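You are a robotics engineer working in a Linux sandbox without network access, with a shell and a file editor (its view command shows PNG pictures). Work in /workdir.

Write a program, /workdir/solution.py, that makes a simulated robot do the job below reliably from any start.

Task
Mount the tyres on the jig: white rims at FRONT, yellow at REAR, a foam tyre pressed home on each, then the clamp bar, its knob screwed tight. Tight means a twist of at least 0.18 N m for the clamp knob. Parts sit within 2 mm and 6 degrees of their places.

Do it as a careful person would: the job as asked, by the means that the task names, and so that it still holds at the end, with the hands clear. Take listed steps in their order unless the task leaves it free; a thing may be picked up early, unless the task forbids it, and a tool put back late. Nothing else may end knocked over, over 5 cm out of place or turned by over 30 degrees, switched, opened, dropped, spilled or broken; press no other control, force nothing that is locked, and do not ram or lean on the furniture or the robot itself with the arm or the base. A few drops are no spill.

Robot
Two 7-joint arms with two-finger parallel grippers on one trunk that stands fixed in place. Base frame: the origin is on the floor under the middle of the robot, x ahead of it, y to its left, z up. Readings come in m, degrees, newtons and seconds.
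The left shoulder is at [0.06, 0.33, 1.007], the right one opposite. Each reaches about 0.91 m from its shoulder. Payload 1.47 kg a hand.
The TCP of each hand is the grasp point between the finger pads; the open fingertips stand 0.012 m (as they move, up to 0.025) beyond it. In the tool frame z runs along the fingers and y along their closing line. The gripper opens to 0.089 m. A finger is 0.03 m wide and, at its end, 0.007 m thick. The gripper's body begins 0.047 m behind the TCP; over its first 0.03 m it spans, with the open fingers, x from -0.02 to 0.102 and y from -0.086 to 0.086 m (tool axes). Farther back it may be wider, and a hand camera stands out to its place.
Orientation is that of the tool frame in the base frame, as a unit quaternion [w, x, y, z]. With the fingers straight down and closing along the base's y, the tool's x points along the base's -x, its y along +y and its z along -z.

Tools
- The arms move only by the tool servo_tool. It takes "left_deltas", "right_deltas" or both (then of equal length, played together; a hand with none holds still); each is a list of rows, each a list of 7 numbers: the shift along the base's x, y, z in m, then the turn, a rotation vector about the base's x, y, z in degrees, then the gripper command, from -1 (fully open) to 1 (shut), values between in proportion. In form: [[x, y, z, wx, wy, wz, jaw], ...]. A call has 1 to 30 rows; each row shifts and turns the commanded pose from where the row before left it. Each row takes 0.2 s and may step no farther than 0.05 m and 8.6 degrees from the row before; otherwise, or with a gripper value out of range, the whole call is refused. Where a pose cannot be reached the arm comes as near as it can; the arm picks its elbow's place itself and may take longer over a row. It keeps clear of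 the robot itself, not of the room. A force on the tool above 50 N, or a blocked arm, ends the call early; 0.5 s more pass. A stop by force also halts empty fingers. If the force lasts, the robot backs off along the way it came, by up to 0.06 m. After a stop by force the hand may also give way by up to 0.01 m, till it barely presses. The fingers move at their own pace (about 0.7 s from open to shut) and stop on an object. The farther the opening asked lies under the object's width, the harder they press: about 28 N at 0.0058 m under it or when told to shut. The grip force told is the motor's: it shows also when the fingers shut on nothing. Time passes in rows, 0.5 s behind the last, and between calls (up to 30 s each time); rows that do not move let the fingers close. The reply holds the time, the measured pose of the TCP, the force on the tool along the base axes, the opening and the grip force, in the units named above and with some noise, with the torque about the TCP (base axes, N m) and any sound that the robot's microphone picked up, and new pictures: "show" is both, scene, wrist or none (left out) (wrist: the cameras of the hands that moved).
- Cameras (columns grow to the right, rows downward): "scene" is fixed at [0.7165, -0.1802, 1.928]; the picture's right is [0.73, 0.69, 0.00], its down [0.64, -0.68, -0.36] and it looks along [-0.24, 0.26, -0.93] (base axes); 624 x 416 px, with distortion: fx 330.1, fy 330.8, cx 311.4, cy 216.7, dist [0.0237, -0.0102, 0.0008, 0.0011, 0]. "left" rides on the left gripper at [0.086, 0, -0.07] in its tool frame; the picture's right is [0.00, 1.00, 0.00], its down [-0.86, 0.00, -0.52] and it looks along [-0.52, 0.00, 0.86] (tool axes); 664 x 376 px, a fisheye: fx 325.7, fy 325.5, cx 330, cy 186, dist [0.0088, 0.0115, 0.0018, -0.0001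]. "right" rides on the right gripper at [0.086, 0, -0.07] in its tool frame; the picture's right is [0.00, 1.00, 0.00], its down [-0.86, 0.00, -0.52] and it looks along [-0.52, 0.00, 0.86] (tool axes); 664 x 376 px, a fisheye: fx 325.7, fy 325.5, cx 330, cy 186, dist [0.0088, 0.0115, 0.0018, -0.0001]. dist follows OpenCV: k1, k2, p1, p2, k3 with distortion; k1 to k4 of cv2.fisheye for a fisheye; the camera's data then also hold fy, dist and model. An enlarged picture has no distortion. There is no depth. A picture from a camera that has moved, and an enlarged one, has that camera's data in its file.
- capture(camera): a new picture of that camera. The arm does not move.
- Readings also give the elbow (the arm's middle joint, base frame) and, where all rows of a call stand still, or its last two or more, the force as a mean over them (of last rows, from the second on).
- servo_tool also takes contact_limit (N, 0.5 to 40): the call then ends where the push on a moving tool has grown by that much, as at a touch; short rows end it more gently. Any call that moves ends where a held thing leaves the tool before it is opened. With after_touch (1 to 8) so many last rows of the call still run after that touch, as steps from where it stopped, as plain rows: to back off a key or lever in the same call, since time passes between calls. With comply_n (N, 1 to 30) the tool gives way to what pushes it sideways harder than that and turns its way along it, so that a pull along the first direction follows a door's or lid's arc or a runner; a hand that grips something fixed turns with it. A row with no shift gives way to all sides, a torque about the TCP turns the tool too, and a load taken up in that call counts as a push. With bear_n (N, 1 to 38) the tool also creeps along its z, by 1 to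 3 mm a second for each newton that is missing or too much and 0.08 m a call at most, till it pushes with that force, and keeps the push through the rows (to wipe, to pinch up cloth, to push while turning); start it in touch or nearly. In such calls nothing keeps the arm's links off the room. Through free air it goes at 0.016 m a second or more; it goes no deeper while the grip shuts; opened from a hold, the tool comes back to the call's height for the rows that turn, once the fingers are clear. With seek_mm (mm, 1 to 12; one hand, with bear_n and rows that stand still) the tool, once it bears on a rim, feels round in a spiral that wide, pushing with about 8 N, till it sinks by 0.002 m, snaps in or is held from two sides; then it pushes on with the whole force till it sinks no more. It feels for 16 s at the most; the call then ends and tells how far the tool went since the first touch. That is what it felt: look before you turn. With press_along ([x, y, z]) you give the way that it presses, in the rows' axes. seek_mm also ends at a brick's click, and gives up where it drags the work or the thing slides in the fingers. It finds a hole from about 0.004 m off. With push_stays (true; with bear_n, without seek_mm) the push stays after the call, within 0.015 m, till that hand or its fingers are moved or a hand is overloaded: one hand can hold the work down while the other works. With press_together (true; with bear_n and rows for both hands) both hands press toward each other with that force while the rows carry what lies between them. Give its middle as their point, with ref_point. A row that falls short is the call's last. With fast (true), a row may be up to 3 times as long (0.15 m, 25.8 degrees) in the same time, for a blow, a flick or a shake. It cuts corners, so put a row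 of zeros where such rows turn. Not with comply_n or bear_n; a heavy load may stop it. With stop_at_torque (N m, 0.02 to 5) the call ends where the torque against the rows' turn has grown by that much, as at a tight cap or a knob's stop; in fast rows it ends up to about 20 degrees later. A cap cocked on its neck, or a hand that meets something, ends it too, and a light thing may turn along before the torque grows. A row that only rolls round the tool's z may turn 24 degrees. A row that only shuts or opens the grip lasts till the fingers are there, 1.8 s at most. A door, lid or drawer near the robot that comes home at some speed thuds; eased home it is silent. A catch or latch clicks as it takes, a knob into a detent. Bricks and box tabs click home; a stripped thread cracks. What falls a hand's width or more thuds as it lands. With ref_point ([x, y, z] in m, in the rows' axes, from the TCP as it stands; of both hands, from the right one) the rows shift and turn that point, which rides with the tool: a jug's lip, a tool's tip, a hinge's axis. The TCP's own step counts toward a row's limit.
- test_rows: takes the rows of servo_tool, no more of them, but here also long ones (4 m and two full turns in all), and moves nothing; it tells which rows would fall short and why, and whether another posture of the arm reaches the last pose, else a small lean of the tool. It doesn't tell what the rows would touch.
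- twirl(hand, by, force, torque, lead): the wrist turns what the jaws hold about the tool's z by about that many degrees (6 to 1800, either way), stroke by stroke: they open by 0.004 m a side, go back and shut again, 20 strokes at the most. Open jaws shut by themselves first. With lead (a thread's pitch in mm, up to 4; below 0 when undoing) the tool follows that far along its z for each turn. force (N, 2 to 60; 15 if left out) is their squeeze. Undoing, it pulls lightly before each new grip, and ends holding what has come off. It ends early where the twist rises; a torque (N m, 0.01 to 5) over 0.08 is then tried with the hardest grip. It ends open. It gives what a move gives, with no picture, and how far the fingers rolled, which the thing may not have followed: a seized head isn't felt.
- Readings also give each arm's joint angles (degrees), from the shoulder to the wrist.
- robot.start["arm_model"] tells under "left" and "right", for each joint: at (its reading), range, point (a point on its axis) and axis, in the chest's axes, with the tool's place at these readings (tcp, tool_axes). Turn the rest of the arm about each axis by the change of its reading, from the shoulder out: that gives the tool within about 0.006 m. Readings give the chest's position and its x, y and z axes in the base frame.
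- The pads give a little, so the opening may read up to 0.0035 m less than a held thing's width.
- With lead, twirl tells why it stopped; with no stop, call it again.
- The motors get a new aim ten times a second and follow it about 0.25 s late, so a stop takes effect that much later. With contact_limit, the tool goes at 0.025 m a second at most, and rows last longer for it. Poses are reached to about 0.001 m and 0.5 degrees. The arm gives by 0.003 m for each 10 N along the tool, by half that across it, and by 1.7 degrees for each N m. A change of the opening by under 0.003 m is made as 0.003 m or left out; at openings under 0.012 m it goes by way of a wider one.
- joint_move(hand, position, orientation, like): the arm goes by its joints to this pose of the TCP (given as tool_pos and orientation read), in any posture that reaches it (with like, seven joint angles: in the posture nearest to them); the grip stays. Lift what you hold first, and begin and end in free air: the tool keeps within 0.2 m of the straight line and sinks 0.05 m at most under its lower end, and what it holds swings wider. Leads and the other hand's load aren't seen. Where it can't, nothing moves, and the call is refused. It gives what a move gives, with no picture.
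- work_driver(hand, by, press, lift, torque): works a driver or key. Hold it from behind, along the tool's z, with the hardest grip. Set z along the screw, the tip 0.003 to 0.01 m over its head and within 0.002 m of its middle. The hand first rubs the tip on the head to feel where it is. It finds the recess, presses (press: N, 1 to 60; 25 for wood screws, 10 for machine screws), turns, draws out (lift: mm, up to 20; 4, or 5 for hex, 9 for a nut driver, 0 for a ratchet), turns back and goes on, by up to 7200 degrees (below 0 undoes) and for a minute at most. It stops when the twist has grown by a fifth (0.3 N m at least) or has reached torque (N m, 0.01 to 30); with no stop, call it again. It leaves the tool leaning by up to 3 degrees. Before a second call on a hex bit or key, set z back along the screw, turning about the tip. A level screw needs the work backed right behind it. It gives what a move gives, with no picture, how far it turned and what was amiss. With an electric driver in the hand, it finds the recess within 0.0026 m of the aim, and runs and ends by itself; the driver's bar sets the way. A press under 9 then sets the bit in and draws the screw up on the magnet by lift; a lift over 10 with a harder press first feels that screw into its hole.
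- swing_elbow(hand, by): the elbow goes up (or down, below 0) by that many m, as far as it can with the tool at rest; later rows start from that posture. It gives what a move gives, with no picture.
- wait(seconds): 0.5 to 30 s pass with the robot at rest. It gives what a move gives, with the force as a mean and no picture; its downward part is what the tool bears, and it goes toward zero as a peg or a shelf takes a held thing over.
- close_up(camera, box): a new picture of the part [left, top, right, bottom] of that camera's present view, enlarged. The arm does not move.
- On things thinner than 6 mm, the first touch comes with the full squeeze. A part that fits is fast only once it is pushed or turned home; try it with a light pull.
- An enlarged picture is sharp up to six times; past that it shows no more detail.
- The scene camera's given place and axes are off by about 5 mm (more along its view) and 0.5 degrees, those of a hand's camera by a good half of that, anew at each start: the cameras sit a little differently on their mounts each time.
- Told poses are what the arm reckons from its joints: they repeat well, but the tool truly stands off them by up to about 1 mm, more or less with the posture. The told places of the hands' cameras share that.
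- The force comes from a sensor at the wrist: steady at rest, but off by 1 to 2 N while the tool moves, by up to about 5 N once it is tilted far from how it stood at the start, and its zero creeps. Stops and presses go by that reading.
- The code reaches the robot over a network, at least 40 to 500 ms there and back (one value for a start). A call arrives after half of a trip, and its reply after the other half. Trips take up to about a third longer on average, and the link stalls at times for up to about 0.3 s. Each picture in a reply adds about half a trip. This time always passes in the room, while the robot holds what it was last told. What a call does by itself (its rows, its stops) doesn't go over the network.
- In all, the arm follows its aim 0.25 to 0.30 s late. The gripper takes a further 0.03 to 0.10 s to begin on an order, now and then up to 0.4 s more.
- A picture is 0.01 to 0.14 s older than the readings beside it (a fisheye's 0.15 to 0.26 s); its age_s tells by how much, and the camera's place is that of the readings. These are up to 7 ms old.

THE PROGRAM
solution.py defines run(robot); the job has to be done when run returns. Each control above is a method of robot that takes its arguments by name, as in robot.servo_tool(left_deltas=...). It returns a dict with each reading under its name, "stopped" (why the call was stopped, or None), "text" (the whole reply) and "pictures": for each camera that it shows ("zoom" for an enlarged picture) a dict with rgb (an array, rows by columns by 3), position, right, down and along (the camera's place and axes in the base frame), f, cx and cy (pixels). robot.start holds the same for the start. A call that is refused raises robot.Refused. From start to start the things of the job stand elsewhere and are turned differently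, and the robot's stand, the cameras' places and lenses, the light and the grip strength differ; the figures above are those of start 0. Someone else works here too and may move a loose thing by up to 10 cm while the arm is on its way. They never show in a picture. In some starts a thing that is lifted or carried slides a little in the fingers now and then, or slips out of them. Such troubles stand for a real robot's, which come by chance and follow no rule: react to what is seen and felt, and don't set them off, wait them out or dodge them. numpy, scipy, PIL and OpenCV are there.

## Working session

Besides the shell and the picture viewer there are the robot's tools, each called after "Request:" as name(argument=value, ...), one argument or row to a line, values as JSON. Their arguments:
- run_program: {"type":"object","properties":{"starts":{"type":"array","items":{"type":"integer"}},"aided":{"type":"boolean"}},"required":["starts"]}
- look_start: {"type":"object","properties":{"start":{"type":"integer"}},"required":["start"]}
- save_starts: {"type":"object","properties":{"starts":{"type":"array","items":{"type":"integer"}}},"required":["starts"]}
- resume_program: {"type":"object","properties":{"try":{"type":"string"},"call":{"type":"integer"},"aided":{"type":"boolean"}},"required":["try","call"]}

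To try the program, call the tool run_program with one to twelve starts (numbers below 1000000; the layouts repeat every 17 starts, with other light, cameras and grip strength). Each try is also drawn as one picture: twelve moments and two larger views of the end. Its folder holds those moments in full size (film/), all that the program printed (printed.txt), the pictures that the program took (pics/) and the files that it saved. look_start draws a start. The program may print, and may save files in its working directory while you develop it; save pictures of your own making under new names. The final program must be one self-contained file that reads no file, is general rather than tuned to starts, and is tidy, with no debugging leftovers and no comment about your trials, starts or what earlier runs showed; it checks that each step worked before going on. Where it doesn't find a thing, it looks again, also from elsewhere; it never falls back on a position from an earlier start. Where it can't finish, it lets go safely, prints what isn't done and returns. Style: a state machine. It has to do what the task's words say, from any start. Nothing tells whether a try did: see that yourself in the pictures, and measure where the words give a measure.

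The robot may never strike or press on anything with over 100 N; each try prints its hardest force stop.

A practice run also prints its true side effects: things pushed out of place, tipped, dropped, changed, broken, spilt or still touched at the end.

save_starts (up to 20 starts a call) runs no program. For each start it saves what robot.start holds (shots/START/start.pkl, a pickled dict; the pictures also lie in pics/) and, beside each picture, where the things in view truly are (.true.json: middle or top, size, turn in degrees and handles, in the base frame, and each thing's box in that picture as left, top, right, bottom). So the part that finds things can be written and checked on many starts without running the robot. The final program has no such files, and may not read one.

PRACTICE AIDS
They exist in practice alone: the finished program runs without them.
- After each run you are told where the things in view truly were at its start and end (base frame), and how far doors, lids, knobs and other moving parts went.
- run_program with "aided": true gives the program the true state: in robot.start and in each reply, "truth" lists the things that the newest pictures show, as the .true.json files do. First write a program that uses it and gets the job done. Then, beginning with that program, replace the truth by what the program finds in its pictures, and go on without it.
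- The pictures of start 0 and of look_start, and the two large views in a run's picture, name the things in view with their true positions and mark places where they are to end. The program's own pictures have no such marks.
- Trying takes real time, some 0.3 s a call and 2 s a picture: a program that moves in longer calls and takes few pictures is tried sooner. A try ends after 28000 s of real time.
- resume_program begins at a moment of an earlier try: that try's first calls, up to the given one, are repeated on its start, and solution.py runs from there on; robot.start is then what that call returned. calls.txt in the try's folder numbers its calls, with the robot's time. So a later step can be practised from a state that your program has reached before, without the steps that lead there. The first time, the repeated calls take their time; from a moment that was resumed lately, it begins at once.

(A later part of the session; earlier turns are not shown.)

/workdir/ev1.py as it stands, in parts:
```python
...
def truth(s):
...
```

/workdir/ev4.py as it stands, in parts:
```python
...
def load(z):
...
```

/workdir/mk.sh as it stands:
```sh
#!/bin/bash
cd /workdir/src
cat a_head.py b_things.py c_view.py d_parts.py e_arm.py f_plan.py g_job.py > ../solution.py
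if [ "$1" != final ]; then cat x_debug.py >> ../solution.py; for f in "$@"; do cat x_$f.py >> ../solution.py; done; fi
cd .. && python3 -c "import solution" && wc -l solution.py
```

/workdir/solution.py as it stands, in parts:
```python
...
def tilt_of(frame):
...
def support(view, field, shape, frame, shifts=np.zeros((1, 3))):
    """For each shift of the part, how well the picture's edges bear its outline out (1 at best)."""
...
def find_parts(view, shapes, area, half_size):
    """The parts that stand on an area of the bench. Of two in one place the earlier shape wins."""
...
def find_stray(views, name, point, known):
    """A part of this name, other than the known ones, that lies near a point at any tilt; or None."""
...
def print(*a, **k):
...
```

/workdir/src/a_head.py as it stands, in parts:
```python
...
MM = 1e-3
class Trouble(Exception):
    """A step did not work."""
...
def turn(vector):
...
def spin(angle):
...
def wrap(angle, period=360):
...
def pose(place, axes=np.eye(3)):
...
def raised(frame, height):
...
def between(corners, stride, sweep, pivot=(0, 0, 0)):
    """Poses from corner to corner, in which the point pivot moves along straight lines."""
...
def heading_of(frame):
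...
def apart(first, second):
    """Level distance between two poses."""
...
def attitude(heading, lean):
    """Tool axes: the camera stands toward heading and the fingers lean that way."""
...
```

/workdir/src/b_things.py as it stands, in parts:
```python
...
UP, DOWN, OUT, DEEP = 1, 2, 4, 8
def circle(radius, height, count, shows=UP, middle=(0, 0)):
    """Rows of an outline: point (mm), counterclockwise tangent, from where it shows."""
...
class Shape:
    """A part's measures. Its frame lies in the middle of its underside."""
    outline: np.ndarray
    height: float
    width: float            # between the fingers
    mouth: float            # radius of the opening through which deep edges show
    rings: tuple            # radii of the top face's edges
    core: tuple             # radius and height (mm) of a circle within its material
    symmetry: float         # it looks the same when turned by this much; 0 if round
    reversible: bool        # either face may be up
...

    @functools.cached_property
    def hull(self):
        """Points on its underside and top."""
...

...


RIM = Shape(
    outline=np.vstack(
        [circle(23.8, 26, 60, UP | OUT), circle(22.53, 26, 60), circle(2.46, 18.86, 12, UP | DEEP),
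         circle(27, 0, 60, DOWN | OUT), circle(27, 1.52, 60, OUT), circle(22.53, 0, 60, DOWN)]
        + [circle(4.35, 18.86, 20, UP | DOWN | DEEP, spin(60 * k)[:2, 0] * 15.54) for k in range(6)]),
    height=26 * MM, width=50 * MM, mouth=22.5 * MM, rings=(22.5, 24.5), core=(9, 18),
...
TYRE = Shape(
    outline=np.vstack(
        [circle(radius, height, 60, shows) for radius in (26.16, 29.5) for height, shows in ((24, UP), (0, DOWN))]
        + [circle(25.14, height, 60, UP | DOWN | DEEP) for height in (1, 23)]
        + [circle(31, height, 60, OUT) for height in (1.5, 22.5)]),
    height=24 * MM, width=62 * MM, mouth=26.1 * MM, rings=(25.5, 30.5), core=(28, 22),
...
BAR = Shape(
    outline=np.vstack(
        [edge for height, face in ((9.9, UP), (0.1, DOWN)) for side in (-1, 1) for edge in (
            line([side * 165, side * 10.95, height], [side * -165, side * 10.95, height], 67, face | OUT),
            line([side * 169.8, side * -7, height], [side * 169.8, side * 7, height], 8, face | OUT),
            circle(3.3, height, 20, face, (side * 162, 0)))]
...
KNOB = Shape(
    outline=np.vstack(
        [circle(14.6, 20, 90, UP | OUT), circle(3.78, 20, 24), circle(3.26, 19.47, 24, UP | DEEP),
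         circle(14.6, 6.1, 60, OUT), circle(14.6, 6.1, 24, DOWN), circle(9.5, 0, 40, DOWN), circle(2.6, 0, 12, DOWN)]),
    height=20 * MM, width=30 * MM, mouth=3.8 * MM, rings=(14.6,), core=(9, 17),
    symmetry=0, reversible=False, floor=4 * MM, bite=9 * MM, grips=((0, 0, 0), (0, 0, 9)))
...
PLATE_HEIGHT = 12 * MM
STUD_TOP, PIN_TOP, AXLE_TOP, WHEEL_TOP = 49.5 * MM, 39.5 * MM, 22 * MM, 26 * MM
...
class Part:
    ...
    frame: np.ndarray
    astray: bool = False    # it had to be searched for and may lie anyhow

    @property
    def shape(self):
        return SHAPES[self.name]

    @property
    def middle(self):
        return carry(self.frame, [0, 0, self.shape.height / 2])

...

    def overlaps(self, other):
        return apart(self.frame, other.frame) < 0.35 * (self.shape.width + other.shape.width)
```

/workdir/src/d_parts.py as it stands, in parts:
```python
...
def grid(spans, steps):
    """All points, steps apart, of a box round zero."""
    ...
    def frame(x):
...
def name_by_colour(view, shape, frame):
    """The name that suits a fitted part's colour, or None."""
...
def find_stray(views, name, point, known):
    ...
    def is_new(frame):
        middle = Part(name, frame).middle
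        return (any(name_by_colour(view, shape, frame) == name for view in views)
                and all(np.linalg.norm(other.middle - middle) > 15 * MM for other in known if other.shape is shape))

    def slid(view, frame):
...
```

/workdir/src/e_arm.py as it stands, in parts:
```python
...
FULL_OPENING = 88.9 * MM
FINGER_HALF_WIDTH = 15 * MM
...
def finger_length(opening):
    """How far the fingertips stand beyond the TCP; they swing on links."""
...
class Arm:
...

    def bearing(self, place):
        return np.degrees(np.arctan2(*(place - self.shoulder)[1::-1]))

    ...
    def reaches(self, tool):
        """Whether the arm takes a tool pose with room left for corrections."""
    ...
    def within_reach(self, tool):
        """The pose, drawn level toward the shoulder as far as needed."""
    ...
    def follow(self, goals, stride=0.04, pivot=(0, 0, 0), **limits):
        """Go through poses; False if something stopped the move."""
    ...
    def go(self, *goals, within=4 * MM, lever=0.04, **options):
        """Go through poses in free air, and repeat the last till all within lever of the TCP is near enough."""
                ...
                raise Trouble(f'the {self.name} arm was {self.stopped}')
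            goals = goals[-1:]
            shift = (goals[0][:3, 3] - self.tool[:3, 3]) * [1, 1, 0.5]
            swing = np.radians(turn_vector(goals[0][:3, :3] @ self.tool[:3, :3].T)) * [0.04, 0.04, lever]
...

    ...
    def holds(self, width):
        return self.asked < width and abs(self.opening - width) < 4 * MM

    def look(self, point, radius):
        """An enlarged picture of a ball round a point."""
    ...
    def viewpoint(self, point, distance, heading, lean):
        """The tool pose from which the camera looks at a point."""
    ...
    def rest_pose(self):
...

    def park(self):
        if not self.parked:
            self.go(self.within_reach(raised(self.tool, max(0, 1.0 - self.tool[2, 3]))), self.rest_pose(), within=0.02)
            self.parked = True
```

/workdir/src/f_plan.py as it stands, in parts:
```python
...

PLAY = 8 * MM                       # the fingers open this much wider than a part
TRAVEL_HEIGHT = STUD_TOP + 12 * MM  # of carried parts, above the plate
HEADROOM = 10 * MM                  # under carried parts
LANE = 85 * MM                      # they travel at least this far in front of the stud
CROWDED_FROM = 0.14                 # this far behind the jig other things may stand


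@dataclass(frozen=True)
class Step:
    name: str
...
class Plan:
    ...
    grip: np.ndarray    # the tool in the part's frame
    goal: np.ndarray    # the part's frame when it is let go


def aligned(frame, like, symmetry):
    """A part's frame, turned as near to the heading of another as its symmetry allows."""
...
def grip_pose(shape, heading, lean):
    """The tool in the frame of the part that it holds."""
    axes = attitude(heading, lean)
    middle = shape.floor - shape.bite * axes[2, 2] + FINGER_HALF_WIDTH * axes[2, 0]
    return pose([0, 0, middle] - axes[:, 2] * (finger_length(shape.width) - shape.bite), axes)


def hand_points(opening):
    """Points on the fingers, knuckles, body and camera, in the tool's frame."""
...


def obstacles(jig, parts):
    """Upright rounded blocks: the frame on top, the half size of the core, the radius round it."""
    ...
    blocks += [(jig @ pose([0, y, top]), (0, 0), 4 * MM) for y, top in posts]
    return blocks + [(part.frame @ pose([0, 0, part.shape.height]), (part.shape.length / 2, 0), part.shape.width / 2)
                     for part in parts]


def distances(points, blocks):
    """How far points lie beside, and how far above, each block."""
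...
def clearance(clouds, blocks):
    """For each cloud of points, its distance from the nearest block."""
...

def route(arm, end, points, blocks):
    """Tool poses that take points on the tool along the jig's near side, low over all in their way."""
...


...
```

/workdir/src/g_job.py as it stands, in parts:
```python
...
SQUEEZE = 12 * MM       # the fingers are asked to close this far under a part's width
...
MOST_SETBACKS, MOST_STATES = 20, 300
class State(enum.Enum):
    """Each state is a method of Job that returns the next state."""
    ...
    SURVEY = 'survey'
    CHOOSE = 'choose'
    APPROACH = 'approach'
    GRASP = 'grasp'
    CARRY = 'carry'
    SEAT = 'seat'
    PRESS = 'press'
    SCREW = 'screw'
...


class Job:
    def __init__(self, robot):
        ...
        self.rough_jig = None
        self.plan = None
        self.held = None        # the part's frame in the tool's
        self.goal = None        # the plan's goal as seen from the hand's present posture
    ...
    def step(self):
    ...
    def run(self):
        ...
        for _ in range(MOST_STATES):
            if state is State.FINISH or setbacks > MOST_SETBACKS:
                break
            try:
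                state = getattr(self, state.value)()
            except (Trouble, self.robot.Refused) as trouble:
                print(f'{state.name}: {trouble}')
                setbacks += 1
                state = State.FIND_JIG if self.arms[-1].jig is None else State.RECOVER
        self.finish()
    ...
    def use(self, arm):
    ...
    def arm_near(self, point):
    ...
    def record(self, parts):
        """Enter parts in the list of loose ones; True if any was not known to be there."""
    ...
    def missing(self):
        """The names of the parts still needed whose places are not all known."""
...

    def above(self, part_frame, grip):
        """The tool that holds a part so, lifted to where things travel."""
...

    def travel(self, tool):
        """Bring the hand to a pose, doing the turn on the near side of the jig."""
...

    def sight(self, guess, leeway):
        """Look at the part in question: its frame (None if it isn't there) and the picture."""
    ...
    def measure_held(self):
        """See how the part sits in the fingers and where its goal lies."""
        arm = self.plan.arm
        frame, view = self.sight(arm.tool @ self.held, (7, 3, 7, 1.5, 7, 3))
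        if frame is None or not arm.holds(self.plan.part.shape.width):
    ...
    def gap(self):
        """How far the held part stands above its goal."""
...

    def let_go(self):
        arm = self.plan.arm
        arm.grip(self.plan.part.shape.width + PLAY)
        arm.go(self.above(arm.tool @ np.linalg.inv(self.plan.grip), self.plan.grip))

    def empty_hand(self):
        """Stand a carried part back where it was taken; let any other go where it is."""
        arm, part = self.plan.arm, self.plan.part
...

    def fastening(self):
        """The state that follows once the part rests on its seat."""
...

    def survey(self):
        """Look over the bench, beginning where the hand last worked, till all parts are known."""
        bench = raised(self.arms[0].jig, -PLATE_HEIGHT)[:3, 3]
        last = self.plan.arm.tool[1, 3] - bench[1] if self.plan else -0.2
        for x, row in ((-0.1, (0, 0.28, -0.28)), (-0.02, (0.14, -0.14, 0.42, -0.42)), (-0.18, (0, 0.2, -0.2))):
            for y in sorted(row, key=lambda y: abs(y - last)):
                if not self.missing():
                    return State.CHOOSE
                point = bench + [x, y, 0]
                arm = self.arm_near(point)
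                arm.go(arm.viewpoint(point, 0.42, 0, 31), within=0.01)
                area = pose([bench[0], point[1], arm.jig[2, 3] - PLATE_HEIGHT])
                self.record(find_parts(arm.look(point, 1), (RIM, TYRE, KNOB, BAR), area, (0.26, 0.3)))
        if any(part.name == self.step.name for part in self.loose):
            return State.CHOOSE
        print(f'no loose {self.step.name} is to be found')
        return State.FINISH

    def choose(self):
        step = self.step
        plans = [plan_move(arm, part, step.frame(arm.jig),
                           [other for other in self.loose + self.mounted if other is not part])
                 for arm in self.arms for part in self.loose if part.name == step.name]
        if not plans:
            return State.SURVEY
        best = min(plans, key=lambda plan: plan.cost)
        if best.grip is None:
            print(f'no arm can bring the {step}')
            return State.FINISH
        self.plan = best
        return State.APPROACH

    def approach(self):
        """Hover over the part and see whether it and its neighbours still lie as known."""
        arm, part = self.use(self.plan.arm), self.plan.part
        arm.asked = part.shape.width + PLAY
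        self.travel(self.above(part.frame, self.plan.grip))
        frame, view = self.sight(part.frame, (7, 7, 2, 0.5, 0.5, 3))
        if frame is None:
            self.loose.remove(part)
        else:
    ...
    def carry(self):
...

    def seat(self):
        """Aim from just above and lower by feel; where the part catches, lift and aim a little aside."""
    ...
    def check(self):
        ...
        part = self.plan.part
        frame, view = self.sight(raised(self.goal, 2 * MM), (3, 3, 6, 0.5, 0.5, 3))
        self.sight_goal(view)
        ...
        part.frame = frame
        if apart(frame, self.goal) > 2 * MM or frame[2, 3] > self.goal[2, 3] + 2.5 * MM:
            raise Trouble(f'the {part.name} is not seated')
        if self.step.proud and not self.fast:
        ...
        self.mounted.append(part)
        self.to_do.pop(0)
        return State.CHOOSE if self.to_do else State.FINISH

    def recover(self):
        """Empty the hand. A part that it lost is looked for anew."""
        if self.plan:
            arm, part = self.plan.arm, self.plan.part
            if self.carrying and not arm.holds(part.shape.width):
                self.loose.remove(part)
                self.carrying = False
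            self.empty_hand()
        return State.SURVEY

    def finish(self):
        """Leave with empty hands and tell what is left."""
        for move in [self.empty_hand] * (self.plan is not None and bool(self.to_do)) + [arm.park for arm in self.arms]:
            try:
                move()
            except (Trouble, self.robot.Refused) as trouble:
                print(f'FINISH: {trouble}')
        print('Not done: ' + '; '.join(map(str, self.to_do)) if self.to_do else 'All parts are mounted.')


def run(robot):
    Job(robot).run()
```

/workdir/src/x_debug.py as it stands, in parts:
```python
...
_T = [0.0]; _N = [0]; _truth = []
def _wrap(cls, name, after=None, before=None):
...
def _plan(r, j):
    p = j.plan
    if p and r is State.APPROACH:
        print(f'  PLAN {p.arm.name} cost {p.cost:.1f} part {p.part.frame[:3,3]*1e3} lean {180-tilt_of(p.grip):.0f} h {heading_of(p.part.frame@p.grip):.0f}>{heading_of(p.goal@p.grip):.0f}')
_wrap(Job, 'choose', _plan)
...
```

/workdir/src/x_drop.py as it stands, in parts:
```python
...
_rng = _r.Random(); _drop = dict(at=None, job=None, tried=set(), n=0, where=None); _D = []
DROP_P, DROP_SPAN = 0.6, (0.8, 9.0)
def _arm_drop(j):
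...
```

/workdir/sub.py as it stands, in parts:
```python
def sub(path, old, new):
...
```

```bash
cd /workdir; python3 - <<'E'
from sub import sub
sub('b_things.py','''         circle(14.6, 6.1, 60, OUT), circle(14.6, 6.1, 24, DOWN), circle''','''         circle(14.6, 6.1, 24, DOWN), circle''')
sub('b_things.py','''    astray: bool = False    # it had to be searched for and may lie anyhow''','''    astray: bool = False    # it has been handled or searched for, and may lie anyhow''')
sub('d_parts.py','''        middle = Part(name, frame).middle
        return (any(name_by_colour(view, shape, frame) == name for view in views)
                and all(np.linalg.norm(other.middle - middle) > 15 * MM for other in known if other.shape is shape))
''','''        """Whether the colour is right, and it lies neither where a known part does nor under one."""
        part = Part(name, frame)
        return sum(name_by_colour(view, shape, frame) == name for view in views) > len(views) / 2 and all(
            part.middle[2] - other.middle[2] > (15 * MM if other.shape is shape else -7 * MM)
            for other in known if part.overlaps(other))
''')
sub('b_things.py','''        return apart(self.frame, other.frame) < 0.35 * (self.shape.width + other.shape.width)''',
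'''        return np.linalg.norm((self.middle - other.middle)[:2]) < 0.35 * (self.shape.width + other.shape.width)''')
sub('e_arm.py','''            goals = goals[-1:]
''','''            if np.linalg.norm(self.force) > 15:
                raise Trouble(f'the {self.name} arm has met something')
            goals = goals[-1:]
''')
sub('e_arm.py','abs(self.opening - width) < 4 * MM','abs(self.opening - width) < 5 * MM')
sub('e_arm.py','''    def bearing(self, place):''','''    @property
    def bench(self):
        """The bench's frame under the stud."""
        return raised(self.jig, -PLATE_HEIGHT)

    def bearing(self, place):''')

s=open('src/f_plan.py').read()
a=s.index('PLAY = 8'); b=s.index('@dataclass(frozen=True)')
s=s[:a]+'''PLAY = 8 * MM           # the fingers open this much wider than a part
HOVER = 15 * MM         # under empty fingers
HEADROOM = 10 * MM      # under carried parts
LANE = 85 * MM          # they travel at least this far in front of the stud
CROWDED_FROM = 0.14     # this far behind the jig other things may stand
LEANS = (-20, 55)       # that the hand can take close to the bench


'''+s[b:]
s=s.replace('''    goal: np.ndarray    # the part's frame when it is let go
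''','''    goal: np.ndarray    # the part's frame when it is let go
    final: bool = True  # else it is only stood on the bench, to be taken anew
''')
s=s.replace('''    middle = shape.floor - shape.bite * axes[2, 2] + FINGER_HALF_WIDTH * axes[2, 0]
''','''    short = shape.floor + shape.bite * abs(axes[2, 2]) + FINGER_HALF_WIDTH * abs(axes[2, 0])
    middle = short if abs(lean) <= 90 else shape.height - short
''')
s=s.replace('''def hand_points(opening):''','''@functools.cache
def hand_points(opening):''')
s=s.replace('''    return blocks + [(part.frame @ pose([0, 0, part.shape.height]), (part.shape.length / 2, 0), part.shape.width / 2)
                     for part in parts]
''','''    return blocks + [(pose([*part.middle[:2], part.top], spin(heading_of(part.frame))),
                      (part.shape.length / 2, 0), part.shape.width / 2) for part in parts]
''')
a=s.index('def route(')
s=s[:a]+'''def above(arm, tool, part):
    """A tool pose, lifted along the fingers' faces till they clear the part and the jig."""
    lift = max(part.top, arm.jig[2, 3] + STUD_TOP) + HOVER - carry(tool, hand_points(part.shape.width))[:, 2].min()
    up = [0, 0, 1] - tool[:3, 1] * tool[2, 1]
    return pose(up / up[2] * max(lift, 0)) @ tool


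def route(arm, end, points, blocks):
    """Tool poses that take points on the tool along the jig's near side, low over all in their way."""
    lane = [pose([min(0, arm.jig[0, 3] - LANE - tool[0, 3]), 0, 0]) @ tool
            for tool in (arm.tool, end) if apart(arm.tool, end) > 60 * MM]
    tools = [arm.tool, *between([arm.tool, *lane, end], 0.035, 7.5)]
    clouds = np.array([carry(tool, points) for tool in tools])
    beside, over = distances(clouds, blocks)
    over = np.minimum(np.where(beside < 15 * MM, over, np.inf).min(0), clouds[..., 2] - arm.bench[2, 3] - RIM.height)
    heights = maximum_filter(np.array(tools)[:, 2, 3] + HEADROOM - over.min(1), 3)
    return [raised(tool, height - tool[2, 3]) for tool, height in zip(tools, heights)]


class Planner:
    """Finds the least awkward ways for one arm to handle one part among the others."""

    def __init__(self, arm, part, others, failed):
        self.arm, self.part, self.shape = arm, part, part.shape
        self.blocks = obstacles(arm.jig, others)
        self.failed = failed    # tool poses at which something went wrong
        self.turns = np.arange(0, 360, 180 if part.shape.length else 7.5)

    def grips(self, lean, shift):
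        return np.array([pose(np.array(shift) * MM) @ grip_pose(self.shape, t, lean) for t in self.turns])

    def costs(self, tools):
        """How awkward each tool pose is; infinite where the arm can't take it and lift from it."""
        arm = self.arm
        points = np.array([carry(tool, hand_points(self.shape.width + PLAY)) for tool in tools])
        room = clearance(points, self.blocks) / MM
        overhang = (points[..., 0].max(1) - arm.jig[0, 3] - CROWDED_FROM) / MM
        costs = (np.maximum(8 - room, 0) ** 2 / 8 + np.maximum(overhang, 0) / 5 + 20 * np.abs(tools[:, 2, 1])
                 + np.linalg.norm(tools[:, :3, 3] - arm.shoulder, axis=1))
        for other in self.failed:
            costs += 1.5 * (np.abs(tools - other)[:, :3].max(1) < [0.3, 0.3, 0.3, 0.02]).all(1)
        free = (room > 1) & (points[..., 2].min(1) > arm.bench[2, 3]) & (tools[:, 2, 2] < -np.cos(np.radians(LEANS[1] + 1)))
        return np.where([fits and arm.reaches(tool) and arm.reaches(above(arm, tool, self.part))
                         for tool, fits in zip(tools, free)], costs, np.inf)

    def mounting(self, target):
        """The plan that brings the part straight to a target frame."""
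        arm, shape, turns = self.arm, self.shape, self.turns
        source = aligned(self.part.frame, target, shape.symmetry)
        unsuited = (turns[:, None] - turns) % (360 if shape.length else shape.symmetry or 7.5) != 0
        inward = np.sign(arm.jig[1, 3] - target[1, 3] - 10 * MM * arm.side)
        best = Plan(np.inf, arm, self.part, None, None)
        for lean, shift in itertools.product(range(0, 41, 10), shape.grips):
            base_cost = lean / 8 + np.linalg.norm(shift) ** 0.5
            if base_cost >= best.cost:
                continue
            grips = self.grips(lean, shift)
            picks, places = source @ grips, target @ grips
            # With the camera toward the jig's middle the lettering shows beside the part.
            place_costs = self.costs(places) + 1 - places[:, 1, 0] * inward
            swings = np.subtract.outer(*[[heading_of(tool) for tool in tools] for tools in (picks, places)])
            costs = base_cost + self.costs(picks)[:, None] + place_costs + np.abs(swings) / 200
            costs[unsuited] = np.inf
            i, j = np.unravel_index(costs.argmin(), costs.shape)
            if costs[i, j] < best.cost:
                grip = np.linalg.inv(self.part.frame) @ picks[i]
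                best = Plan(costs[i, j], arm, self.part, grip, places[j] @ np.linalg.inv(grip))
        return best

    def parking(self, grip, cost=0.0):
        """The plan that stands the part, held so, on a free spot as upright as the hand allows."""
        arm, hull = self.arm, self.shape.hull
        lean = wrap(np.degrees(np.arctan2(grip[2, 0], -grip[2, 2])) - 60) + 60
        axes = attitude(-90 * arm.side, np.clip(lean, *LEANS)) @ grip[:3, :3].T
        spots = arm.bench[:3, 3] + [-0.115, 0, -(hull @ axes[2]).min()] + grid([0.015, 0.3, 0], [0.015, 0.05, 1])
        frames = np.array([pose(spot, axes) for spot in spots])
        room = distances(np.array([carry(frame, hull) for frame in frames]), self.blocks)[0].min((0, -1)) / MM
        costs = (np.minimum(self.costs(frames @ grip), 50) + np.maximum(30 - room, 0) / 3
                 + 4 * np.abs(spots[:, 1] - arm.bench[1, 3]))
        goal = frames[costs.argmin()]
        return Plan(cost + costs.min(), arm, self.part, grip, goal, final=False)

    def righting(self):
        """The plan that takes the part as it lies and parks it."""
        options = []
        for lean, shift in itertools.product(range(-90, 181, 10), self.shape.grips):
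            grips = self.grips(lean, shift)
            costs = (self.costs(self.part.frame @ grips) + np.linalg.norm(shift) ** 0.5
                     + abs(lean - np.clip(lean, *LEANS)) / 6 + abs(lean) / 40)
            options.append((costs.min(), grips[costs.argmin()]))
        cost, grip = min(options, key=lambda option: option[0])
        return self.parking(grip, cost)
'''
open('src/f_plan.py','w').write(s)
E
sed -n 1,60p src/g_job.py >/dev/null
```

```text
(no output)
```

```bash
cd /workdir; python3 - <<'E'
from sub import sub
s=open('src/g_job.py').read()
def cut(a,b,new):
    global s
    i=s.index(a); j=s.index(b,i); s=s[:i]+new+s[j:]
def rep(a,b):
    global s
    assert s.count(a)==1,a; s=s.replace(a,b)
rep("""    CHOOSE = 'choose'
""","""    SEARCH = 'search'
    CHOOSE = 'choose'
    DRAG = 'drag'
""")
rep("""    SEAT = 'seat'
""","""    SET_DOWN = 'set_down'
    SEAT = 'seat'
""")
rep("""        self.plan = None
        self.held""","""        self.spots = []         # where a lost part is still to be searched for
        self.failed = []        # tool poses at which the present step went wrong
        self.plan = None
        self.held""")
rep("""            if state is State.FINISH or setbacks > MOST_SETBACKS:""","""            if state is State.FINISH or (setbacks > MOST_SETBACKS and not self.carrying):""")
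cut("    def above(self","    def travel",'''    def others(self, part):
        return [other for other in self.loose + self.mounted if other is not part]

    def planner(self, arm, part):
        return Planner(arm, part, self.others(part), self.failed)

    def search_from(self, point):
        """Begin a search at a point; it goes on over the nearest spots of the bench."""
        first = np.r_[point[:2], self.arms[0].jig[2, 3] + 20 * MM]
        rest = np.r_[self.arms[0].jig[:2, 3], first[2]] + grid([0.12, 0.42, 0], [0.12, 0.14, 1])
        self.spots = [first, *sorted(rest, key=lambda spot: np.linalg.norm(spot - first))]
        return State.SEARCH

    def lose(self):
        """Forget where the part in question lay and search for it below the hand."""
        plan, self.plan = self.plan, None
        self.loose.remove(plan.part)
        return self.search_from(plan.arm.tool[:3, 3])

''')
cut("    def travel(self","    def sight(self",'''    def hover(self, tool):
        """Bring the empty hand above a pose, doing the turn on the near side of the jig."""
        arm = self.plan.arm
        tool = arm.within_reach(above(arm, tool, self.plan.part))
        near = [pose([min(0, arm.jig[0, 3] - end[0, 3]), 0, 0]) @ end for end in (arm.tool, tool)]
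        arm.go(*near, tool)

''')
rep("(7, 3, 7, 1.5, 7, 3)","(7, 3, 7, 1.5, 7)")
cut("    def let_go(self","    def fastening",'''    def let_go(self):
        arm, part = self.plan.arm, self.plan.part
        self.carrying = False
        arm.grip(part.shape.width + PLAY)
        arm.go(arm.within_reach(above(arm, arm.tool, part)))

''')
cut("    def survey(self","    def seat(self",'''    def survey(self):
        """Look over the bench till all parts are known."""
        for x, y in ((-0.1, -0.28), (-0.1, 0), (-0.1, 0.28), (-0.02, 0.14), (-0.02, -0.14), (-0.02, -0.42), (-0.02, 0.42)):
            if self.missing():
                point = self.arms[0].bench[:3, 3] + [x, y, 0]
                arm = self.arm_near(point)
                arm.go(arm.viewpoint(point, 0.42, 0, 31), within=0.01)
                area = pose(arm.bench[:3, 3] + [0, y, 0])
                self.record(find_parts(arm.look(point, 1), (RIM, TYRE, KNOB, BAR), area, (0.26, 0.3)))
        return State.CHOOSE

    def search(self):
        """Look at the next spot from three sides, for a part that may lie at any tilt and height."""
        name = self.step.name
        if not self.spots:
            if any(part.name == name for part in self.loose):
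                return State.CHOOSE
            print(f'no loose {name} is to be found')
            return State.FINISH
        point, views = self.spots.pop(0), []
        arm = self.arm_near(point)
        arm.asked = FULL_OPENING
        arm.rise(point[2] + 0.1)
        for heading, lean in ((-70, 5), (0, 40), (70, 5)):
            arm.go(arm.viewpoint(point, 0.33, heading, lean), within=0.01)
            views.append(arm.look(point, 0.16))
        part = find_stray(views, name, point, self.loose + self.mounted)
        if part:
            part.frame = raised(part.frame, max(0, arm.bench[2, 3] - (2 * part.middle[2] - part.top)))
            self.loose.append(part)
        return State.SEARCH if not part and name in self.missing() else State.CHOOSE

    def choose(self):
        """Pick the part, the arm and the grip. A part gone astray comes first: it may lie in the way."""
        parts = [part for part in self.loose if part.name == self.step.name]
        if not parts:
            return self.search_from(self.arms[0].jig[:3, 3])
        planners = [self.planner(arm, part) for arm in self.arms
                    for part in [part for part in parts if part.astray] or parts]
        plans = [planner.mounting(self.step.frame(planner.arm.jig)) for planner in planners]
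        if min(plan.cost for plan in plans) > AWKWARD:
            plans += [replace(plan, cost=plan.cost + AWKWARD) for plan in map(Planner.righting, planners)]
        self.plan = min(plans, key=lambda plan: plan.cost)
        return State.APPROACH if self.plan.cost < HOPELESS else State.DRAG

    def drag(self):
        """Set the shut fingertips on a part that they can't get round, and draw it toward free space."""
        part = self.plan.part
        arm = self.plan.arm = self.arm_near(part.middle)
        axes = attitude(wrap(heading_of(part.frame) + 90 * arm.side, 180) - 90 * arm.side, 0)
        tool = pose([*part.middle[:2], arm.bench[2, 3] + finger_length(0) + 2 * MM], axes)
        arm.asked = 0
        self.hover(tool)
        arm.follow([tool], stride=3 * MM, contact_limit=4)
        offset = part.middle[0] - arm.jig[0, 3]
        way = np.sign(np.copysign(LANE + 20 * MM, offset - 15 * MM) - offset)
        arm.follow([pose([way * 30 * MM, 0, 0]) @ arm.tool], stride=4 * MM, contact_limit=10)
        arm.rise(arm.tool[2, 3] + 40 * MM)
        return self.lose()

    def approach(self):
        """Hover over the part and see whether it and its neighbours still lie as known."""
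        arm, part = self.use(self.plan.arm), self.plan.part
        arm.asked = part.shape.width + PLAY
        self.hover(part.frame @ self.plan.grip)
        frame, view = self.sight(part.frame, (7, 7, 4, 3, 3) if part.astray else (7, 7, 2, 0.5, 0.5))
        around = find_parts(view, (RIM, TYRE, KNOB), pose([*part.middle[:2], arm.bench[2, 3]]), (0.15, 0.15))
        if frame is None:
            search = self.lose()
            return search if part.astray or not self.record(around) or part.name in self.missing() else State.CHOOSE
        turned = abs(heading_of(np.linalg.inv(part.frame) @ frame)) > 6
        part.frame = frame
        news = self.record([other for other in around if not other.overlaps(part)])
        return State.CHOOSE if news or turned else State.GRASP

    def grasp(self):
        arm, part, grip = self.plan.arm, self.plan.part, self.plan.grip
        arm.go(arm.within_reach(above(arm, part.frame @ grip, part)), within=1.2 * MM)
        if not arm.follow([part.frame @ grip], stride=5 * MM, contact_limit=6):
            raise Trouble(f'the fingers met something on the way to the {part.name}')
        frame, _ = self.sight(part.frame, (4, 4, 3, 2, 2) if part.astray else (4, 4, 2, 0.5, 0.5))
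        if frame is None:
            raise Trouble(f'the {part.name} is not between the fingers')
        self.unloaded, part.astray = arm.force[2], True
        arm.grip(part.shape.width - SQUEEZE)
        if not arm.holds(part.shape.width):
            raise Trouble(f'the fingers did not close on the {part.name}')
        # The closing fingers have centred and squared it.
        seen = np.linalg.inv(arm.tool) @ frame
        self.held = aligned(pose(seen[:3, 3] * [1, 0, 1], grip[:3, :3].T), seen, 0)
        self.goal, self.fast, arm.snaps = self.plan.goal, False, 0
        if (self.step.proud and self.plan.final and apart(frame, self.goal) < 4 * MM and tilt_of(frame) < 4
                and self.gap() < self.step.proud + 3 * MM):
            return self.fastening()
        self.carrying = True
        return State.CARRY

    def carry(self):
        """Lift the part by feel and bring it above its goal."""
        arm, part = self.plan.arm, self.plan.part
        points = np.vstack([hand_points(part.shape.width), carry(self.held, part.shape.hull)])
        way = route(arm, self.plan.goal @ np.linalg.inv(self.held), points, obstacles(arm.jig, self.others(part)))
        if not arm.follow(way[:1], stride=5 * MM, contact_limit=12):
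            raise Trouble(f'the {arm.name} arm was {arm.stopped}')
        arm.go(*way)
        if not self.plan.final:
            return State.SET_DOWN
        self.measure_held()
        return State.SEAT

    def set_down(self):
        """Lower the part by feel onto whatever is below it, and leave it there."""
        arm, part = self.plan.arm, self.plan.part
        self.carrying = False
        part.frame = arm.tool @ self.held
        drop = 2 * part.middle[2] - part.top - arm.bench[2, 3]
        arm.follow([raised(arm.tool, -drop - 8 * MM)], stride=3 * MM, contact_limit=4)
        part.frame = arm.tool @ self.held
        self.let_go()
        return self.lose()

''')
rep("(3, 3, 6, 0.5, 0.5, 3)","(3, 3, 6, 0.5, 0.5)")
rep("""        if apart(frame, self.goal) > 2 * MM or frame[2, 3] > self.goal[2, 3] + 2.5 * MM:
""","""        askew = part.shape.symmetry and abs(wrap(heading_of(frame) - heading_of(self.goal), part.shape.symmetry))
        if apart(frame, self.goal) > 2 * MM or frame[2, 3] > self.goal[2, 3] + 2.5 * MM or askew > 4.5:
""")
rep("""        self.to_do.pop(0)
""","""        self.to_do.pop(0)
        self.plan, self.failed = None, []
""")
cut("    def recover(self","        print('Not done",'''    def recover(self):
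        """Empty the hand, on a free spot if it can get there. A part that it has handled is looked for anew."""
        plan = self.plan
        if plan is None:
            return State.SEARCH if self.spots else State.CHOOSE
        if plan.grip is not None:
            self.failed += [plan.part.frame @ plan.grip, plan.goal @ plan.grip]
        if self.carrying and plan.arm.holds(plan.part.shape.width):
            if not plan.final:
                return State.SET_DOWN
            self.plan = self.planner(plan.arm, plan.part).parking(np.linalg.inv(self.held))
            return State.CARRY
        self.let_go()
        return self.lose() if plan.part.astray else State.CHOOSE

    def finish(self):
        """Leave with empty hands and tell what is left."""
        moves = [self.set_down if self.carrying else self.let_go] if self.plan else []
        for move in moves + [arm.park for arm in self.arms]:
            try:
                move()
            except (Trouble, self.robot.Refused) as trouble:
                print(f'FINISH: {trouble}')
''')
open('src/g_job.py','w').write(s)
sub('f_plan.py','''LEANS = (-20, 55)       # that the hand can take close to the bench
''','''LEANS = (-20, 55)       # that the hand can take close to the bench
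AWKWARD, HOPELESS = 12, 50      # costs of a plan
''')
sub('f_plan.py','np.minimum(self.costs(frames @ grip), 50)','np.minimum(self.costs(frames @ grip), HOPELESS)')
sub('e_arm.py','''    def park(self):
        if not self.parked:
            self.go(self.within_reach(raised(self.tool, max(0, 1.0 - self.tool[2, 3]))), self.rest_pose(), within=0.02)
''','''    def rise(self, height):
        if self.tool[2, 3] < height:
            self.go(self.within_reach(raised(self.tool, height - self.tool[2, 3])), within=0.02)

    def park(self):
        if not self.parked:
            self.rise(1.0)
            self.go(self.rest_pose(), within=0.02)
''')
sub('b_things.py','''    def overlaps(self''','''    @property
    def bottom(self):
        return 2 * self.middle[2] - self.top

    def overlaps(self''')
sub('g_job.py','arm.bench[2, 3] - (2 * part.middle[2] - part.top)','arm.bench[2, 3] - part.bottom')
sub('g_job.py','''        drop = 2 * part.middle[2] - part.top - arm.bench[2, 3]
        arm.follow([raised(arm.tool, -drop - 8 * MM)],''','''        arm.follow([raised(arm.tool, arm.bench[2, 3] - part.bottom - 8 * MM)],''')
E
./mk.sh final; python3 -m pyflakes solution.py 2>&1 | head; grep -n "TRAVEL_HEIGHT\|plan_move\|self.travel\|empty_hand\|self.above" solution.py
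```

```text
1410 solution.py
python3.13: No module named pyflakes
```

```bash
cd /workdir; python3 - <<'E'
from sub import sub
sub('g_job.py','''            search = self.lose()
            return search if part.astray or not self.record(around) or part.name in self.missing() else State.CHOOSE
''','''            search = self.lose()
            self.record([] if part.astray else around)
            return search if part.astray or part.name in self.missing() else State.CHOOSE
''')
sub('g_job.py','''        axes = attitude(wrap(heading_of(part.frame) + 90 * arm.side, 180) - 90 * arm.side, 0)
        tool = pose([*part.middle[:2], arm.bench[2, 3] + finger_length(0) + 2 * MM], axes)
''','''        tip = pose([*part.middle[:2], arm.bench[2, 3] + 2 * MM], attitude(arm.bearing(part.middle), 20))
        tool = tip @ pose([FINGER_HALF_WIDTH, 0, -finger_length(0)])
''')
sub('g_job.py','''            try:
                state = getattr''','''            setbacks += state in (State.RECOVER, State.DRAG, State.SET_DOWN)
            try:
                state = getattr''')
sub('g_job.py','''                setbacks += 1
''','')
s=open('src/x_debug.py').read()
s=s.replace("if p and r is State.APPROACH:\n        print(f'  PLAN {p.arm.name} cost","if p and r is State.APPROACH:\n        print(f'  PLAN {p.arm.name} {\"\" if p.final else \"RIGHTING \"}cost")
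s+='''
def _fs(r, views, name, point, known):
    _F.append(dict(name=name, point=point, t=_T[0], known=[(p.name, p.frame) for p in known], truth=_truth[-1] if _truth else None, jig=pose([0, 0, point[2] - 0.02]),
                   views=[dict(rgb=v.rgb, eye=v.eye, axes=v.axes, focal=v.focal, centre=v.centre) for v in views]))
    _pk.dump(_F, open('drops.pkl', 'wb'))
    T = [f"{np.array(t['centre'])*1e3} t{t['tilt']}" for t in (_truth[-1] if _truth else []) if t['name'] == name and all(np.linalg.norm(t['centre'] - p.middle) > 0.008 for p in known if p.name == name)]
    print('STRAY', name, r and f'{r.middle*1e3} t{tilt_of(r.frame):.0f} {[round(float(support(v, v.edges, r.shape, r.frame)[0]), 2) for v in views]}', *T)
_F = []
_wrap(globals(), 'find_stray', _fs)
def _look(r, a, point, radius):
    if radius == 0.16 and 'truth' in a.robot.start: _truth.append(a.robot.capture(camera=a.name).get('truth'))
_wrap(Arm, 'look', _look)
'''
open('src/x_debug.py','w').write(s)
s=open('src/x_drop.py').read()
s=s.replace("DROP_P, DROP_SPAN = 0.6, (0.8, 9.0)","DROP_P, DROP_SPAN = 0.4, (2.0, 10.0)")
open('src/x_drop.py','w').write(s)
E
./mk.sh drop; cat > ev2.py <<'E'
from ev1 import *
from builtins import print
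class R: pass
J={0:(685,80),1:(635,130),2:(635,80),3:(585,80),4:(635,130),5:(535,-70),6:(635,-20),7:(585,-20),8:(585,130),9:(585,-20),10:(735,80),11:(685,130),12:(535,30),13:(635,30),14:(635,80),15:(685,30),16:(585,-20)}
import solution; solution.print=lambda *a,**k:None
def setup(s):
    st=pickle.load(open(f'shots/{s}/start.pkl','rb')); r=R(); r.start=st
    job=Job(r); j=pose([J[s][0]/1e3,J[s][1]/1e3,0.832])
    for a in job.arms: a.jig=j
    job.loose=[Part(t['name'],pose([*t['centre'][:2],0.82],spin(t['yaw']))) for t in truth(s)]
    return job
if __name__=='__main__':
  for s in range(17):
    job=setup(s); out=[]; t0=time.time()
    while job.to_do:
        r=job.choose(); P=job.plan
        out.append(f"{P.arm.name[0]}{180-tilt_of(P.grip):.0f} {P.cost:.0f}"+('' if P.final and r is State.APPROACH else ' !!!'))
        job.loose.remove(P.part); job.mounted.append(Part(job.step.name,P.goal)); job.to_do.pop(0)
    print(s,f'{time.time()-t0:.0f}s',' | '.join(out))
E
python3 ev2.py
```

```text
1509 solution.py
0 5s l0 2 | l0 2 | l0 2 | l10 5 | l10 3 | l20 4 | r10 3 | r0 1 | l0 4 | l0 1
1 5s l0 2 | l0 2 | l0 2 | l0 2 | l0 1 | l10 3 | r10 3 | r0 1 | l0 4 | l10 7
2 4s l0 2 | l0 2 | l0 2 | l0 2 | l0 1 | l10 3 | r0 1 | r0 1 | l0 4 | l0 2
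3 4s l0 1 | l0 2 | l0 2 | l0 2 | l0 1 | l20 4 | r0 1 | r0 1 | l0 4 | l0 1
4 4s l0 2 | l0 2 | l0 1 | l0 2 | l0 1 | l10 3 | r10 3 | r0 1 | l0 4 | l0 1
5 3s l0 1 | l0 2 | l0 2 | r20 4 | r0 1 | r0 1 | r0 1 | r0 1 | r0 3 | r0 1
6 4s l0 1 | l0 2 | r0 2 | l20 6 | l20 4 | r0 1 | r0 1 | r0 1 | r0 4 | r0 1
7 3s l0 1 | l0 2 | l0 2 | l10 5 | r0 1 | r0 1 | r0 1 | r0 1 | l0 4 | l0 1
8 4s l0 1 | l0 2 | l0 1 | l0 2 | l0 1 | l0 1 | r0 1 | r0 1 | l0 4 | l0 1
9 3s l0 1 | l0 2 | l0 2 | l10 5 | r0 1 | r0 1 | r0 1 | r0 1 | r0 4 | l0 2
10 6s l0 2 | l10 3 | l20 6 | l20 6 | l10 3 | l30 6 | r20 4 | r10 3 | l20 5 | l20 4
11 5s l0 2 | l0 2 | l0 2 | l10 5 | l0 1 | l20 4 | r20 4 | r10 3 | l0 4 | l0 2
12 3s l0 1 | l0 2 | l0 1 | l0 2 | r0 1 | r0 1 | r0 1 | r0 1 | l0 4 | l0 1
13 4s l0 1 | l0 2 | l0 2 | r10 4 | l0 2 | l20 4 | r0 1 | r0 1 | l0 4 | l0 3
14 4s l0 1 | l0 2 | l0 2 | l0 2 | l0 1 | l20 4 | r0 1 | r0 1 | l0 4 | l0 2
15 5s l0 2 | l0 2 | r20 4 | l20 6 | l10 3 | r20 6 | r10 3 | r0 1 | l10 4 | l10 3
16 3s l0 1 | l0 2 | l0 2 | l10 5 | r0 1 | r0 1 | r0 1 | r0 1 | l0 4 | l0 1
```

```bash
cd /workdir; cat > t21.py <<'E'
from ev2 import *
rng=np.random.default_rng(int(sys.argv[1]))
for n in range(24):
    s=int(rng.integers(17)); job=setup(s); k=int(rng.choice([1,3,5,7,8,9,9])); j=job.arms[0].jig
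    for i in range(k+1):
        st=job.step; p=[p for p in job.loose if p.name==st.name][0]; job.loose.remove(p)
        if i<k: job.mounted.append(Part(st.name,st.frame(j))); job.to_do.pop(0)
    tilt=rng.choice([90,90,90,180]) if not p.shape.reversible else 90
    while True:
        h=rng.uniform(-180,180); xy=j[:2,3]+[rng.uniform(-.16,.12),rng.uniform(-.3,.3)*(p.shape is not BAR)]
        if p.shape is BAR: h=rng.uniform(-5,5)+90; tilt=rng.choice([0,90,33]); ax=spin(h)@turn([tilt,0,0])
        else: ax=spin(h)@turn([0,tilt,0])
        p=Part(p.name,pose([*xy,0.82],ax),True); p.frame=raised(p.frame,0.82-p.bottom)
        if distances(carry(p.frame,p.shape.hull)[None],obstacles(j,job.loose+job.mounted))[0].min()>0.001: break
    job.loose.append(p); o=[]; t0=time.time()
    for it in range(4):
        r=job.choose(); P=job.plan
        if r is State.DRAG: o.append('DRAG'); break
        t=P.part.frame@P.grip; g=P.goal@P.grip; ln=lambda t:np.degrees(np.arctan2(t[2,0],-t[2,2]))
        o.append(f"{P.arm.name[0]} c{P.cost:.0f} pick h{heading_of(t):.0f} l{ln(t):.0f} > h{heading_of(g):.0f} l{ln(g):.0f} "+('MOUNT' if P.final else f'res {tilt_of(P.goal):.0f} at {((P.goal[:2,3]-j[:2,3])*1e3).round()}'))
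        if P.final: break
        res=tilt_of(P.goal); new=0 if res<42 else 90 if res<140 else 180
        z=P.goal[:3,2]; p.frame=pose(P.goal[:3,3],spin(np.degrees(np.arctan2(z[1],z[0])))@turn([0,new,0])); p.frame=raised(p.frame,0.82-p.bottom)
    print(s,p.name[-4:],f't{tilt} h{h:.0f}',((xy-j[:2,3])*1e3).round(),f'{time.time()-t0:.0f}s',' | '.join(o))
E
(python3 t21.py 1 > v/a.txt & python3 t21.py 2 > v/b.txt; wait); cat v/a.txt v/b.txt
```

```text
8 tyre t90 h162 [-120.  269.] 2s l c18 pick h-18 l50 > h-90 l-20 res 20 at [-130.  150.] | l c1 pick h90 l0 > h90 l0 MOUNT
4 tyre t90 h-28 [ 72. -54.] 3s l c29 pick h-28 l30 > h-90 l55 res 65 at [-130.  250.] | l c16 pick h-90 l-40 > h-90 l50 res 0 at [-130.  250.] | l c1 pick h-90 l0 > h-90 l0 MOUNT
10 tyre t90 h-107 [-87. 150.] 2s l c17 pick h-107 l-30 > h-90 l55 res 5 at [-130.  250.] | l c6 pick h-45 l20 > h-45 l20 MOUNT
1  rim t90 h173 [109. 135.] 2s l c18 pick h-7 l50 > h-90 l-20 res 20 at [-100.    0.] | l c2 pick h90 l0 > h90 l0 MOUNT
8 tyre t90 h-80 [-115.  282.] 2s l c16 pick h-80 l-30 > h-90 l55 res 5 at [-130.  150.] | l c1 pick h-90 l0 > h-90 l0 MOUNT
9 tyre t90 h41 [  97. -276.] 3s r c33 pick h41 l50 > h90 l55 res 85 at [-130. -250.] | r c15 pick h90 l-40 > h90 l50 res 0 at [-130. -250.] | r c1 pick h-90 l0 > h-90 l0 MOUNT
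8 knob t90 h-15 [-143.   85.] 2s l c19 pick h-15 l-10 > h-90 l55 res 25 at [-130.    0.] | l c1 pick h-90 l0 > h-90 l0 MOUNT
13 knob t90 h-86 [75.  6.] 2s r c22 pick h-85 l-10 > h90 l55 res 25 at [-130.    0.] | l c1 pick h-90 l0 > h-90 l0 MOUNT
10  bar t90 h92 [-119.    0.] 0s DRAG
12 knob t180 h109 [-106. -251.] 2s DRAG
3  rim t180 h130 [ 85. -17.] 3s l c34 pick h-147 l-30 > h-90 l55 res 95 at [-100.  -50.] | l c18 pick h-90 l-20 > h-90 l55 res 15 at [-100.  -50.] | r c2 pick h90 l0 > h90 l0 MOUNT
10  rim t180 h52 [ 42. 201.] 4s l c32 pick h120 l-40 > h-90 l55 res 85 at [-130.  250.] | l c16 pick h-90 l-30 > h-90 l55 res 5 at [-130.  250.] | l c6 pick h-45 l20 > h-45 l20 MOUNT
0 knob t90 h167 [-118.  -11.] 4s l c23 pick h-13 l20 > h-90 l-20 res 50 at [-130.    0.] | l c17 pick h90 l-20 > h-90 l55 res 15 at [-130.    0.] | l c1 pick h-90 l0 > h-90 l0 MOUNT
5 knob t180 h32 [-153.  104.] 2s DRAG
7 tyre t90 h118 [88. 96.] 2s l c23 pick h118 l-20 > h-90 l55 res 15 at [-100.  250.] | r c3 pick h90 l10 > h90 l10 MOUNT
15  rim t90 h97 [-101.  199.] 2s l c14 pick h97 l-40 > h-90 l50 res 0 at [-100.    0.] | r c2 pick h90 l0 > h90 l0 MOUNT
5  rim t180 h69 [-110.  -62.] 3s l c32 pick h-149 l-40 > h-90 l55 res 85 at [-100.  -50.] | r c19 pick h-90 l-20 > h90 l55 res 15 at [-100. -100.] | r c1 pick h-90 l0 > h-90 l0 MOUNT
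14 tyre t90 h-86 [ -42. -236.] 2s r c15 pick h-86 l-40 > h90 l50 res 0 at [-130. -200.] | r c1 pick h90 l0 > h90 l0 MOUNT
0 tyre t90 h-25 [83. 79.] 3s l c30 pick h-25 l40 > h-90 l55 res 75 at [-130.  250.] | l c15 pick h-90 l-40 > h-90 l50 res 0 at [-100.  200.] | l c1 pick h-90 l0 > h-90 l0 MOUNT
10  rim t180 h179 [ -92. -146.] 3s r c33 pick h149 l-40 > h90 l55 res 85 at [-130.  250.] | l c16 pick h90 l-40 > h-90 l50 res 0 at [-130.  250.] | l c3 pick h-83 l10 > h-83 l10 MOUNT
5  rim t180 h95 [  35. -223.] 3s r c32 pick h-55 l-40 > h90 l55 res 85 at [-100.   50.] | r c16 pick h90 l-40 > h90 l50 res 0 at [-100. -100.] | r c1 pick h-90 l0 > h-90 l0 MOUNT
4  rim t90 h31 [ 75. 136.] 3s l c30 pick h-149 l0 > h-90 l-20 res 70 at [-100. -150.] | l c16 pick h90 l-30 > h-90 l55 res 5 at [-100. -150.] | l c2 pick h-90 l0 > h-90 l0 MOUNT
9 tyre t90 h-19 [ -57. -234.] 2s r c15 pick h-19 l-40 > h90 l50 res 0 at [-130. -250.] | r c1 pick h-90 l0 > h-90 l0 MOUNT
0  rim t90 h93 [  7. 251.] 2s l c15 pick h93 l-40 > h-90 l50 res 0 at [-115.  200.] | l c5 pick h-45 l10 > h-45 l10 MOUNT
14  rim t90 h-28 [ 17. 280.] 2s l c22 pick h-28 l-20 > h-90 l55 res 15 at [-100.    0.] | l c2 pick h90 l0 > h90 l0 MOUNT
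5 knob t90 h-39 [-108.  -92.] 2s r c19 pick h-39 l-10 > h90 l55 res 25 at [-130.    0.] | r c1 pick h90 l0 > h90 l0 MOUNT
9 tyre t90 h138 [ 30. 210.] 2s l c18 pick h132 l-40 > h-90 l50 res 0 at [-115.  200.] | r c1 pick h90 l0 > h90 l0 MOUNT
10  bar t90 h93 [-128.    0.] 0s DRAG
1  rim t90 h42 [-18. 279.] 2s l c16 pick h42 l-30 > h-90 l55 res 5 at [-100.    0.] | l c2 pick h90 l0 > h90 l0 MOUNT
9  rim t90 h-73 [-157.  196.] 2s l c18 pick h-73 l-30 > h-90 l55 res 5 at [-115.  200.] | r c2 pick h90 l0 > h90 l0 MOUNT
11 tyre t90 h-159 [115. -32.] 2s r c19 pick h21 l50 > h90 l-20 res 20 at [-130. -200.] | r c3 pick h90 l10 > h90 l10 MOUNT
1  rim t90 h8 [-158. -211.] 2s l c17 pick h8 l-30 > h-90 l55 res 5 at [-100.    0.] | l c2 pick h90 l0 > h90 l0 MOUNT
16  rim t180 h147 [ 109. -264.] 4s r c32 pick h140 l-40 > h90 l55 res 85 at [-100.  -50.] | r c15 pick h90 l-40 > h90 l50 res 0 at [-100.  -50.] | r c1 pick h90 l0 > h90 l0 MOUNT
7  bar t33 h86 [113.   0.] 0s DRAG
1  rim t90 h-34 [113.  63.] 3s l c35 pick h-34 l50 > h-90 l55 res 85 at [-100.   50.] | l c14 pick h-90 l-40 > h-90 l50 res 0 at [-100.    0.] | l c2 pick h90 l0 > h90 l0 MOUNT
10  rim t180 h-164 [87. 36.] 2s DRAG
1  bar t33 h89 [-92.   0.] 0s DRAG
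6 tyre t90 h170 [ -85. -144.] 2s r c18 pick h-10 l50 > h90 l-20 res 20 at [-130. -250.] | r c1 pick h90 l0 > h90 l0 MOUNT
9 tyre t90 h-74 [ 22. 271.] 2s l c18 pick h-74 l-20 > h-90 l55 res 15 at [-115.  200.] | l c1 pick h-90 l0 > h-90 l0 MOUNT
0  rim t90 h64 [-22. 248.] 2s l c16 pick h64 l-30 > h-90 l55 res 5 at [-115.  200.] | l c5 pick h-45 l10 > h-45 l10 MOUNT
8  rim t90 h-156 [ 72. 278.] 2s l c17 pick h24 l50 > h-90 l-20 res 20 at [-100.    0.] | l c1 pick h90 l0 > h90 l0 MOUNT
12  rim t90 h82 [  94. -138.] 2s l c24 pick h82 l-40 > h-90 l50 res 0 at [-100.    0.] | l c1 pick h-90 l0 > h-90 l0 MOUNT
13  rim t90 h-5 [  90. -154.] 3s l c34 pick h-5 l30 > h-90 l55 res 65 at [-100.  200.] | l c16 pick h-90 l-40 > h-90 l50 res 0 at [-100.  200.] | r c3 pick h68 l10 > h67 l10 MOUNT
16 tyre t90 h-52 [-107.  -16.] 2s r c18 pick h-52 l-20 > h90 l55 res 15 at [-115. -150.] | r c1 pick h90 l0 > h90 l0 MOUNT
8  rim t180 h41 [-81. 284.] 3s l c31 pick h-139 l-40 > h-90 l55 res 85 at [-100.   50.] | l c14 pick h-90 l-40 > h-90 l50 res 0 at [-100.    0.] | l c1 pick h90 l0 > h90 l0 MOUNT
13  rim t90 h-176 [ 90. 274.] 2s l c18 pick h4 l50 > h-90 l-20 res 20 at [-130.  250.] | l c1 pick h-90 l0 > h-90 l0 MOUNT
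2  rim t90 h-24 [  7. 293.] 2s l c21 pick h-24 l-20 > h-90 l55 res 15 at [-100.  200.] | l c2 pick h90 l0 > h90 l0 MOUNT
2 knob t180 h176 [-91.  59.] 2s DRAG
```

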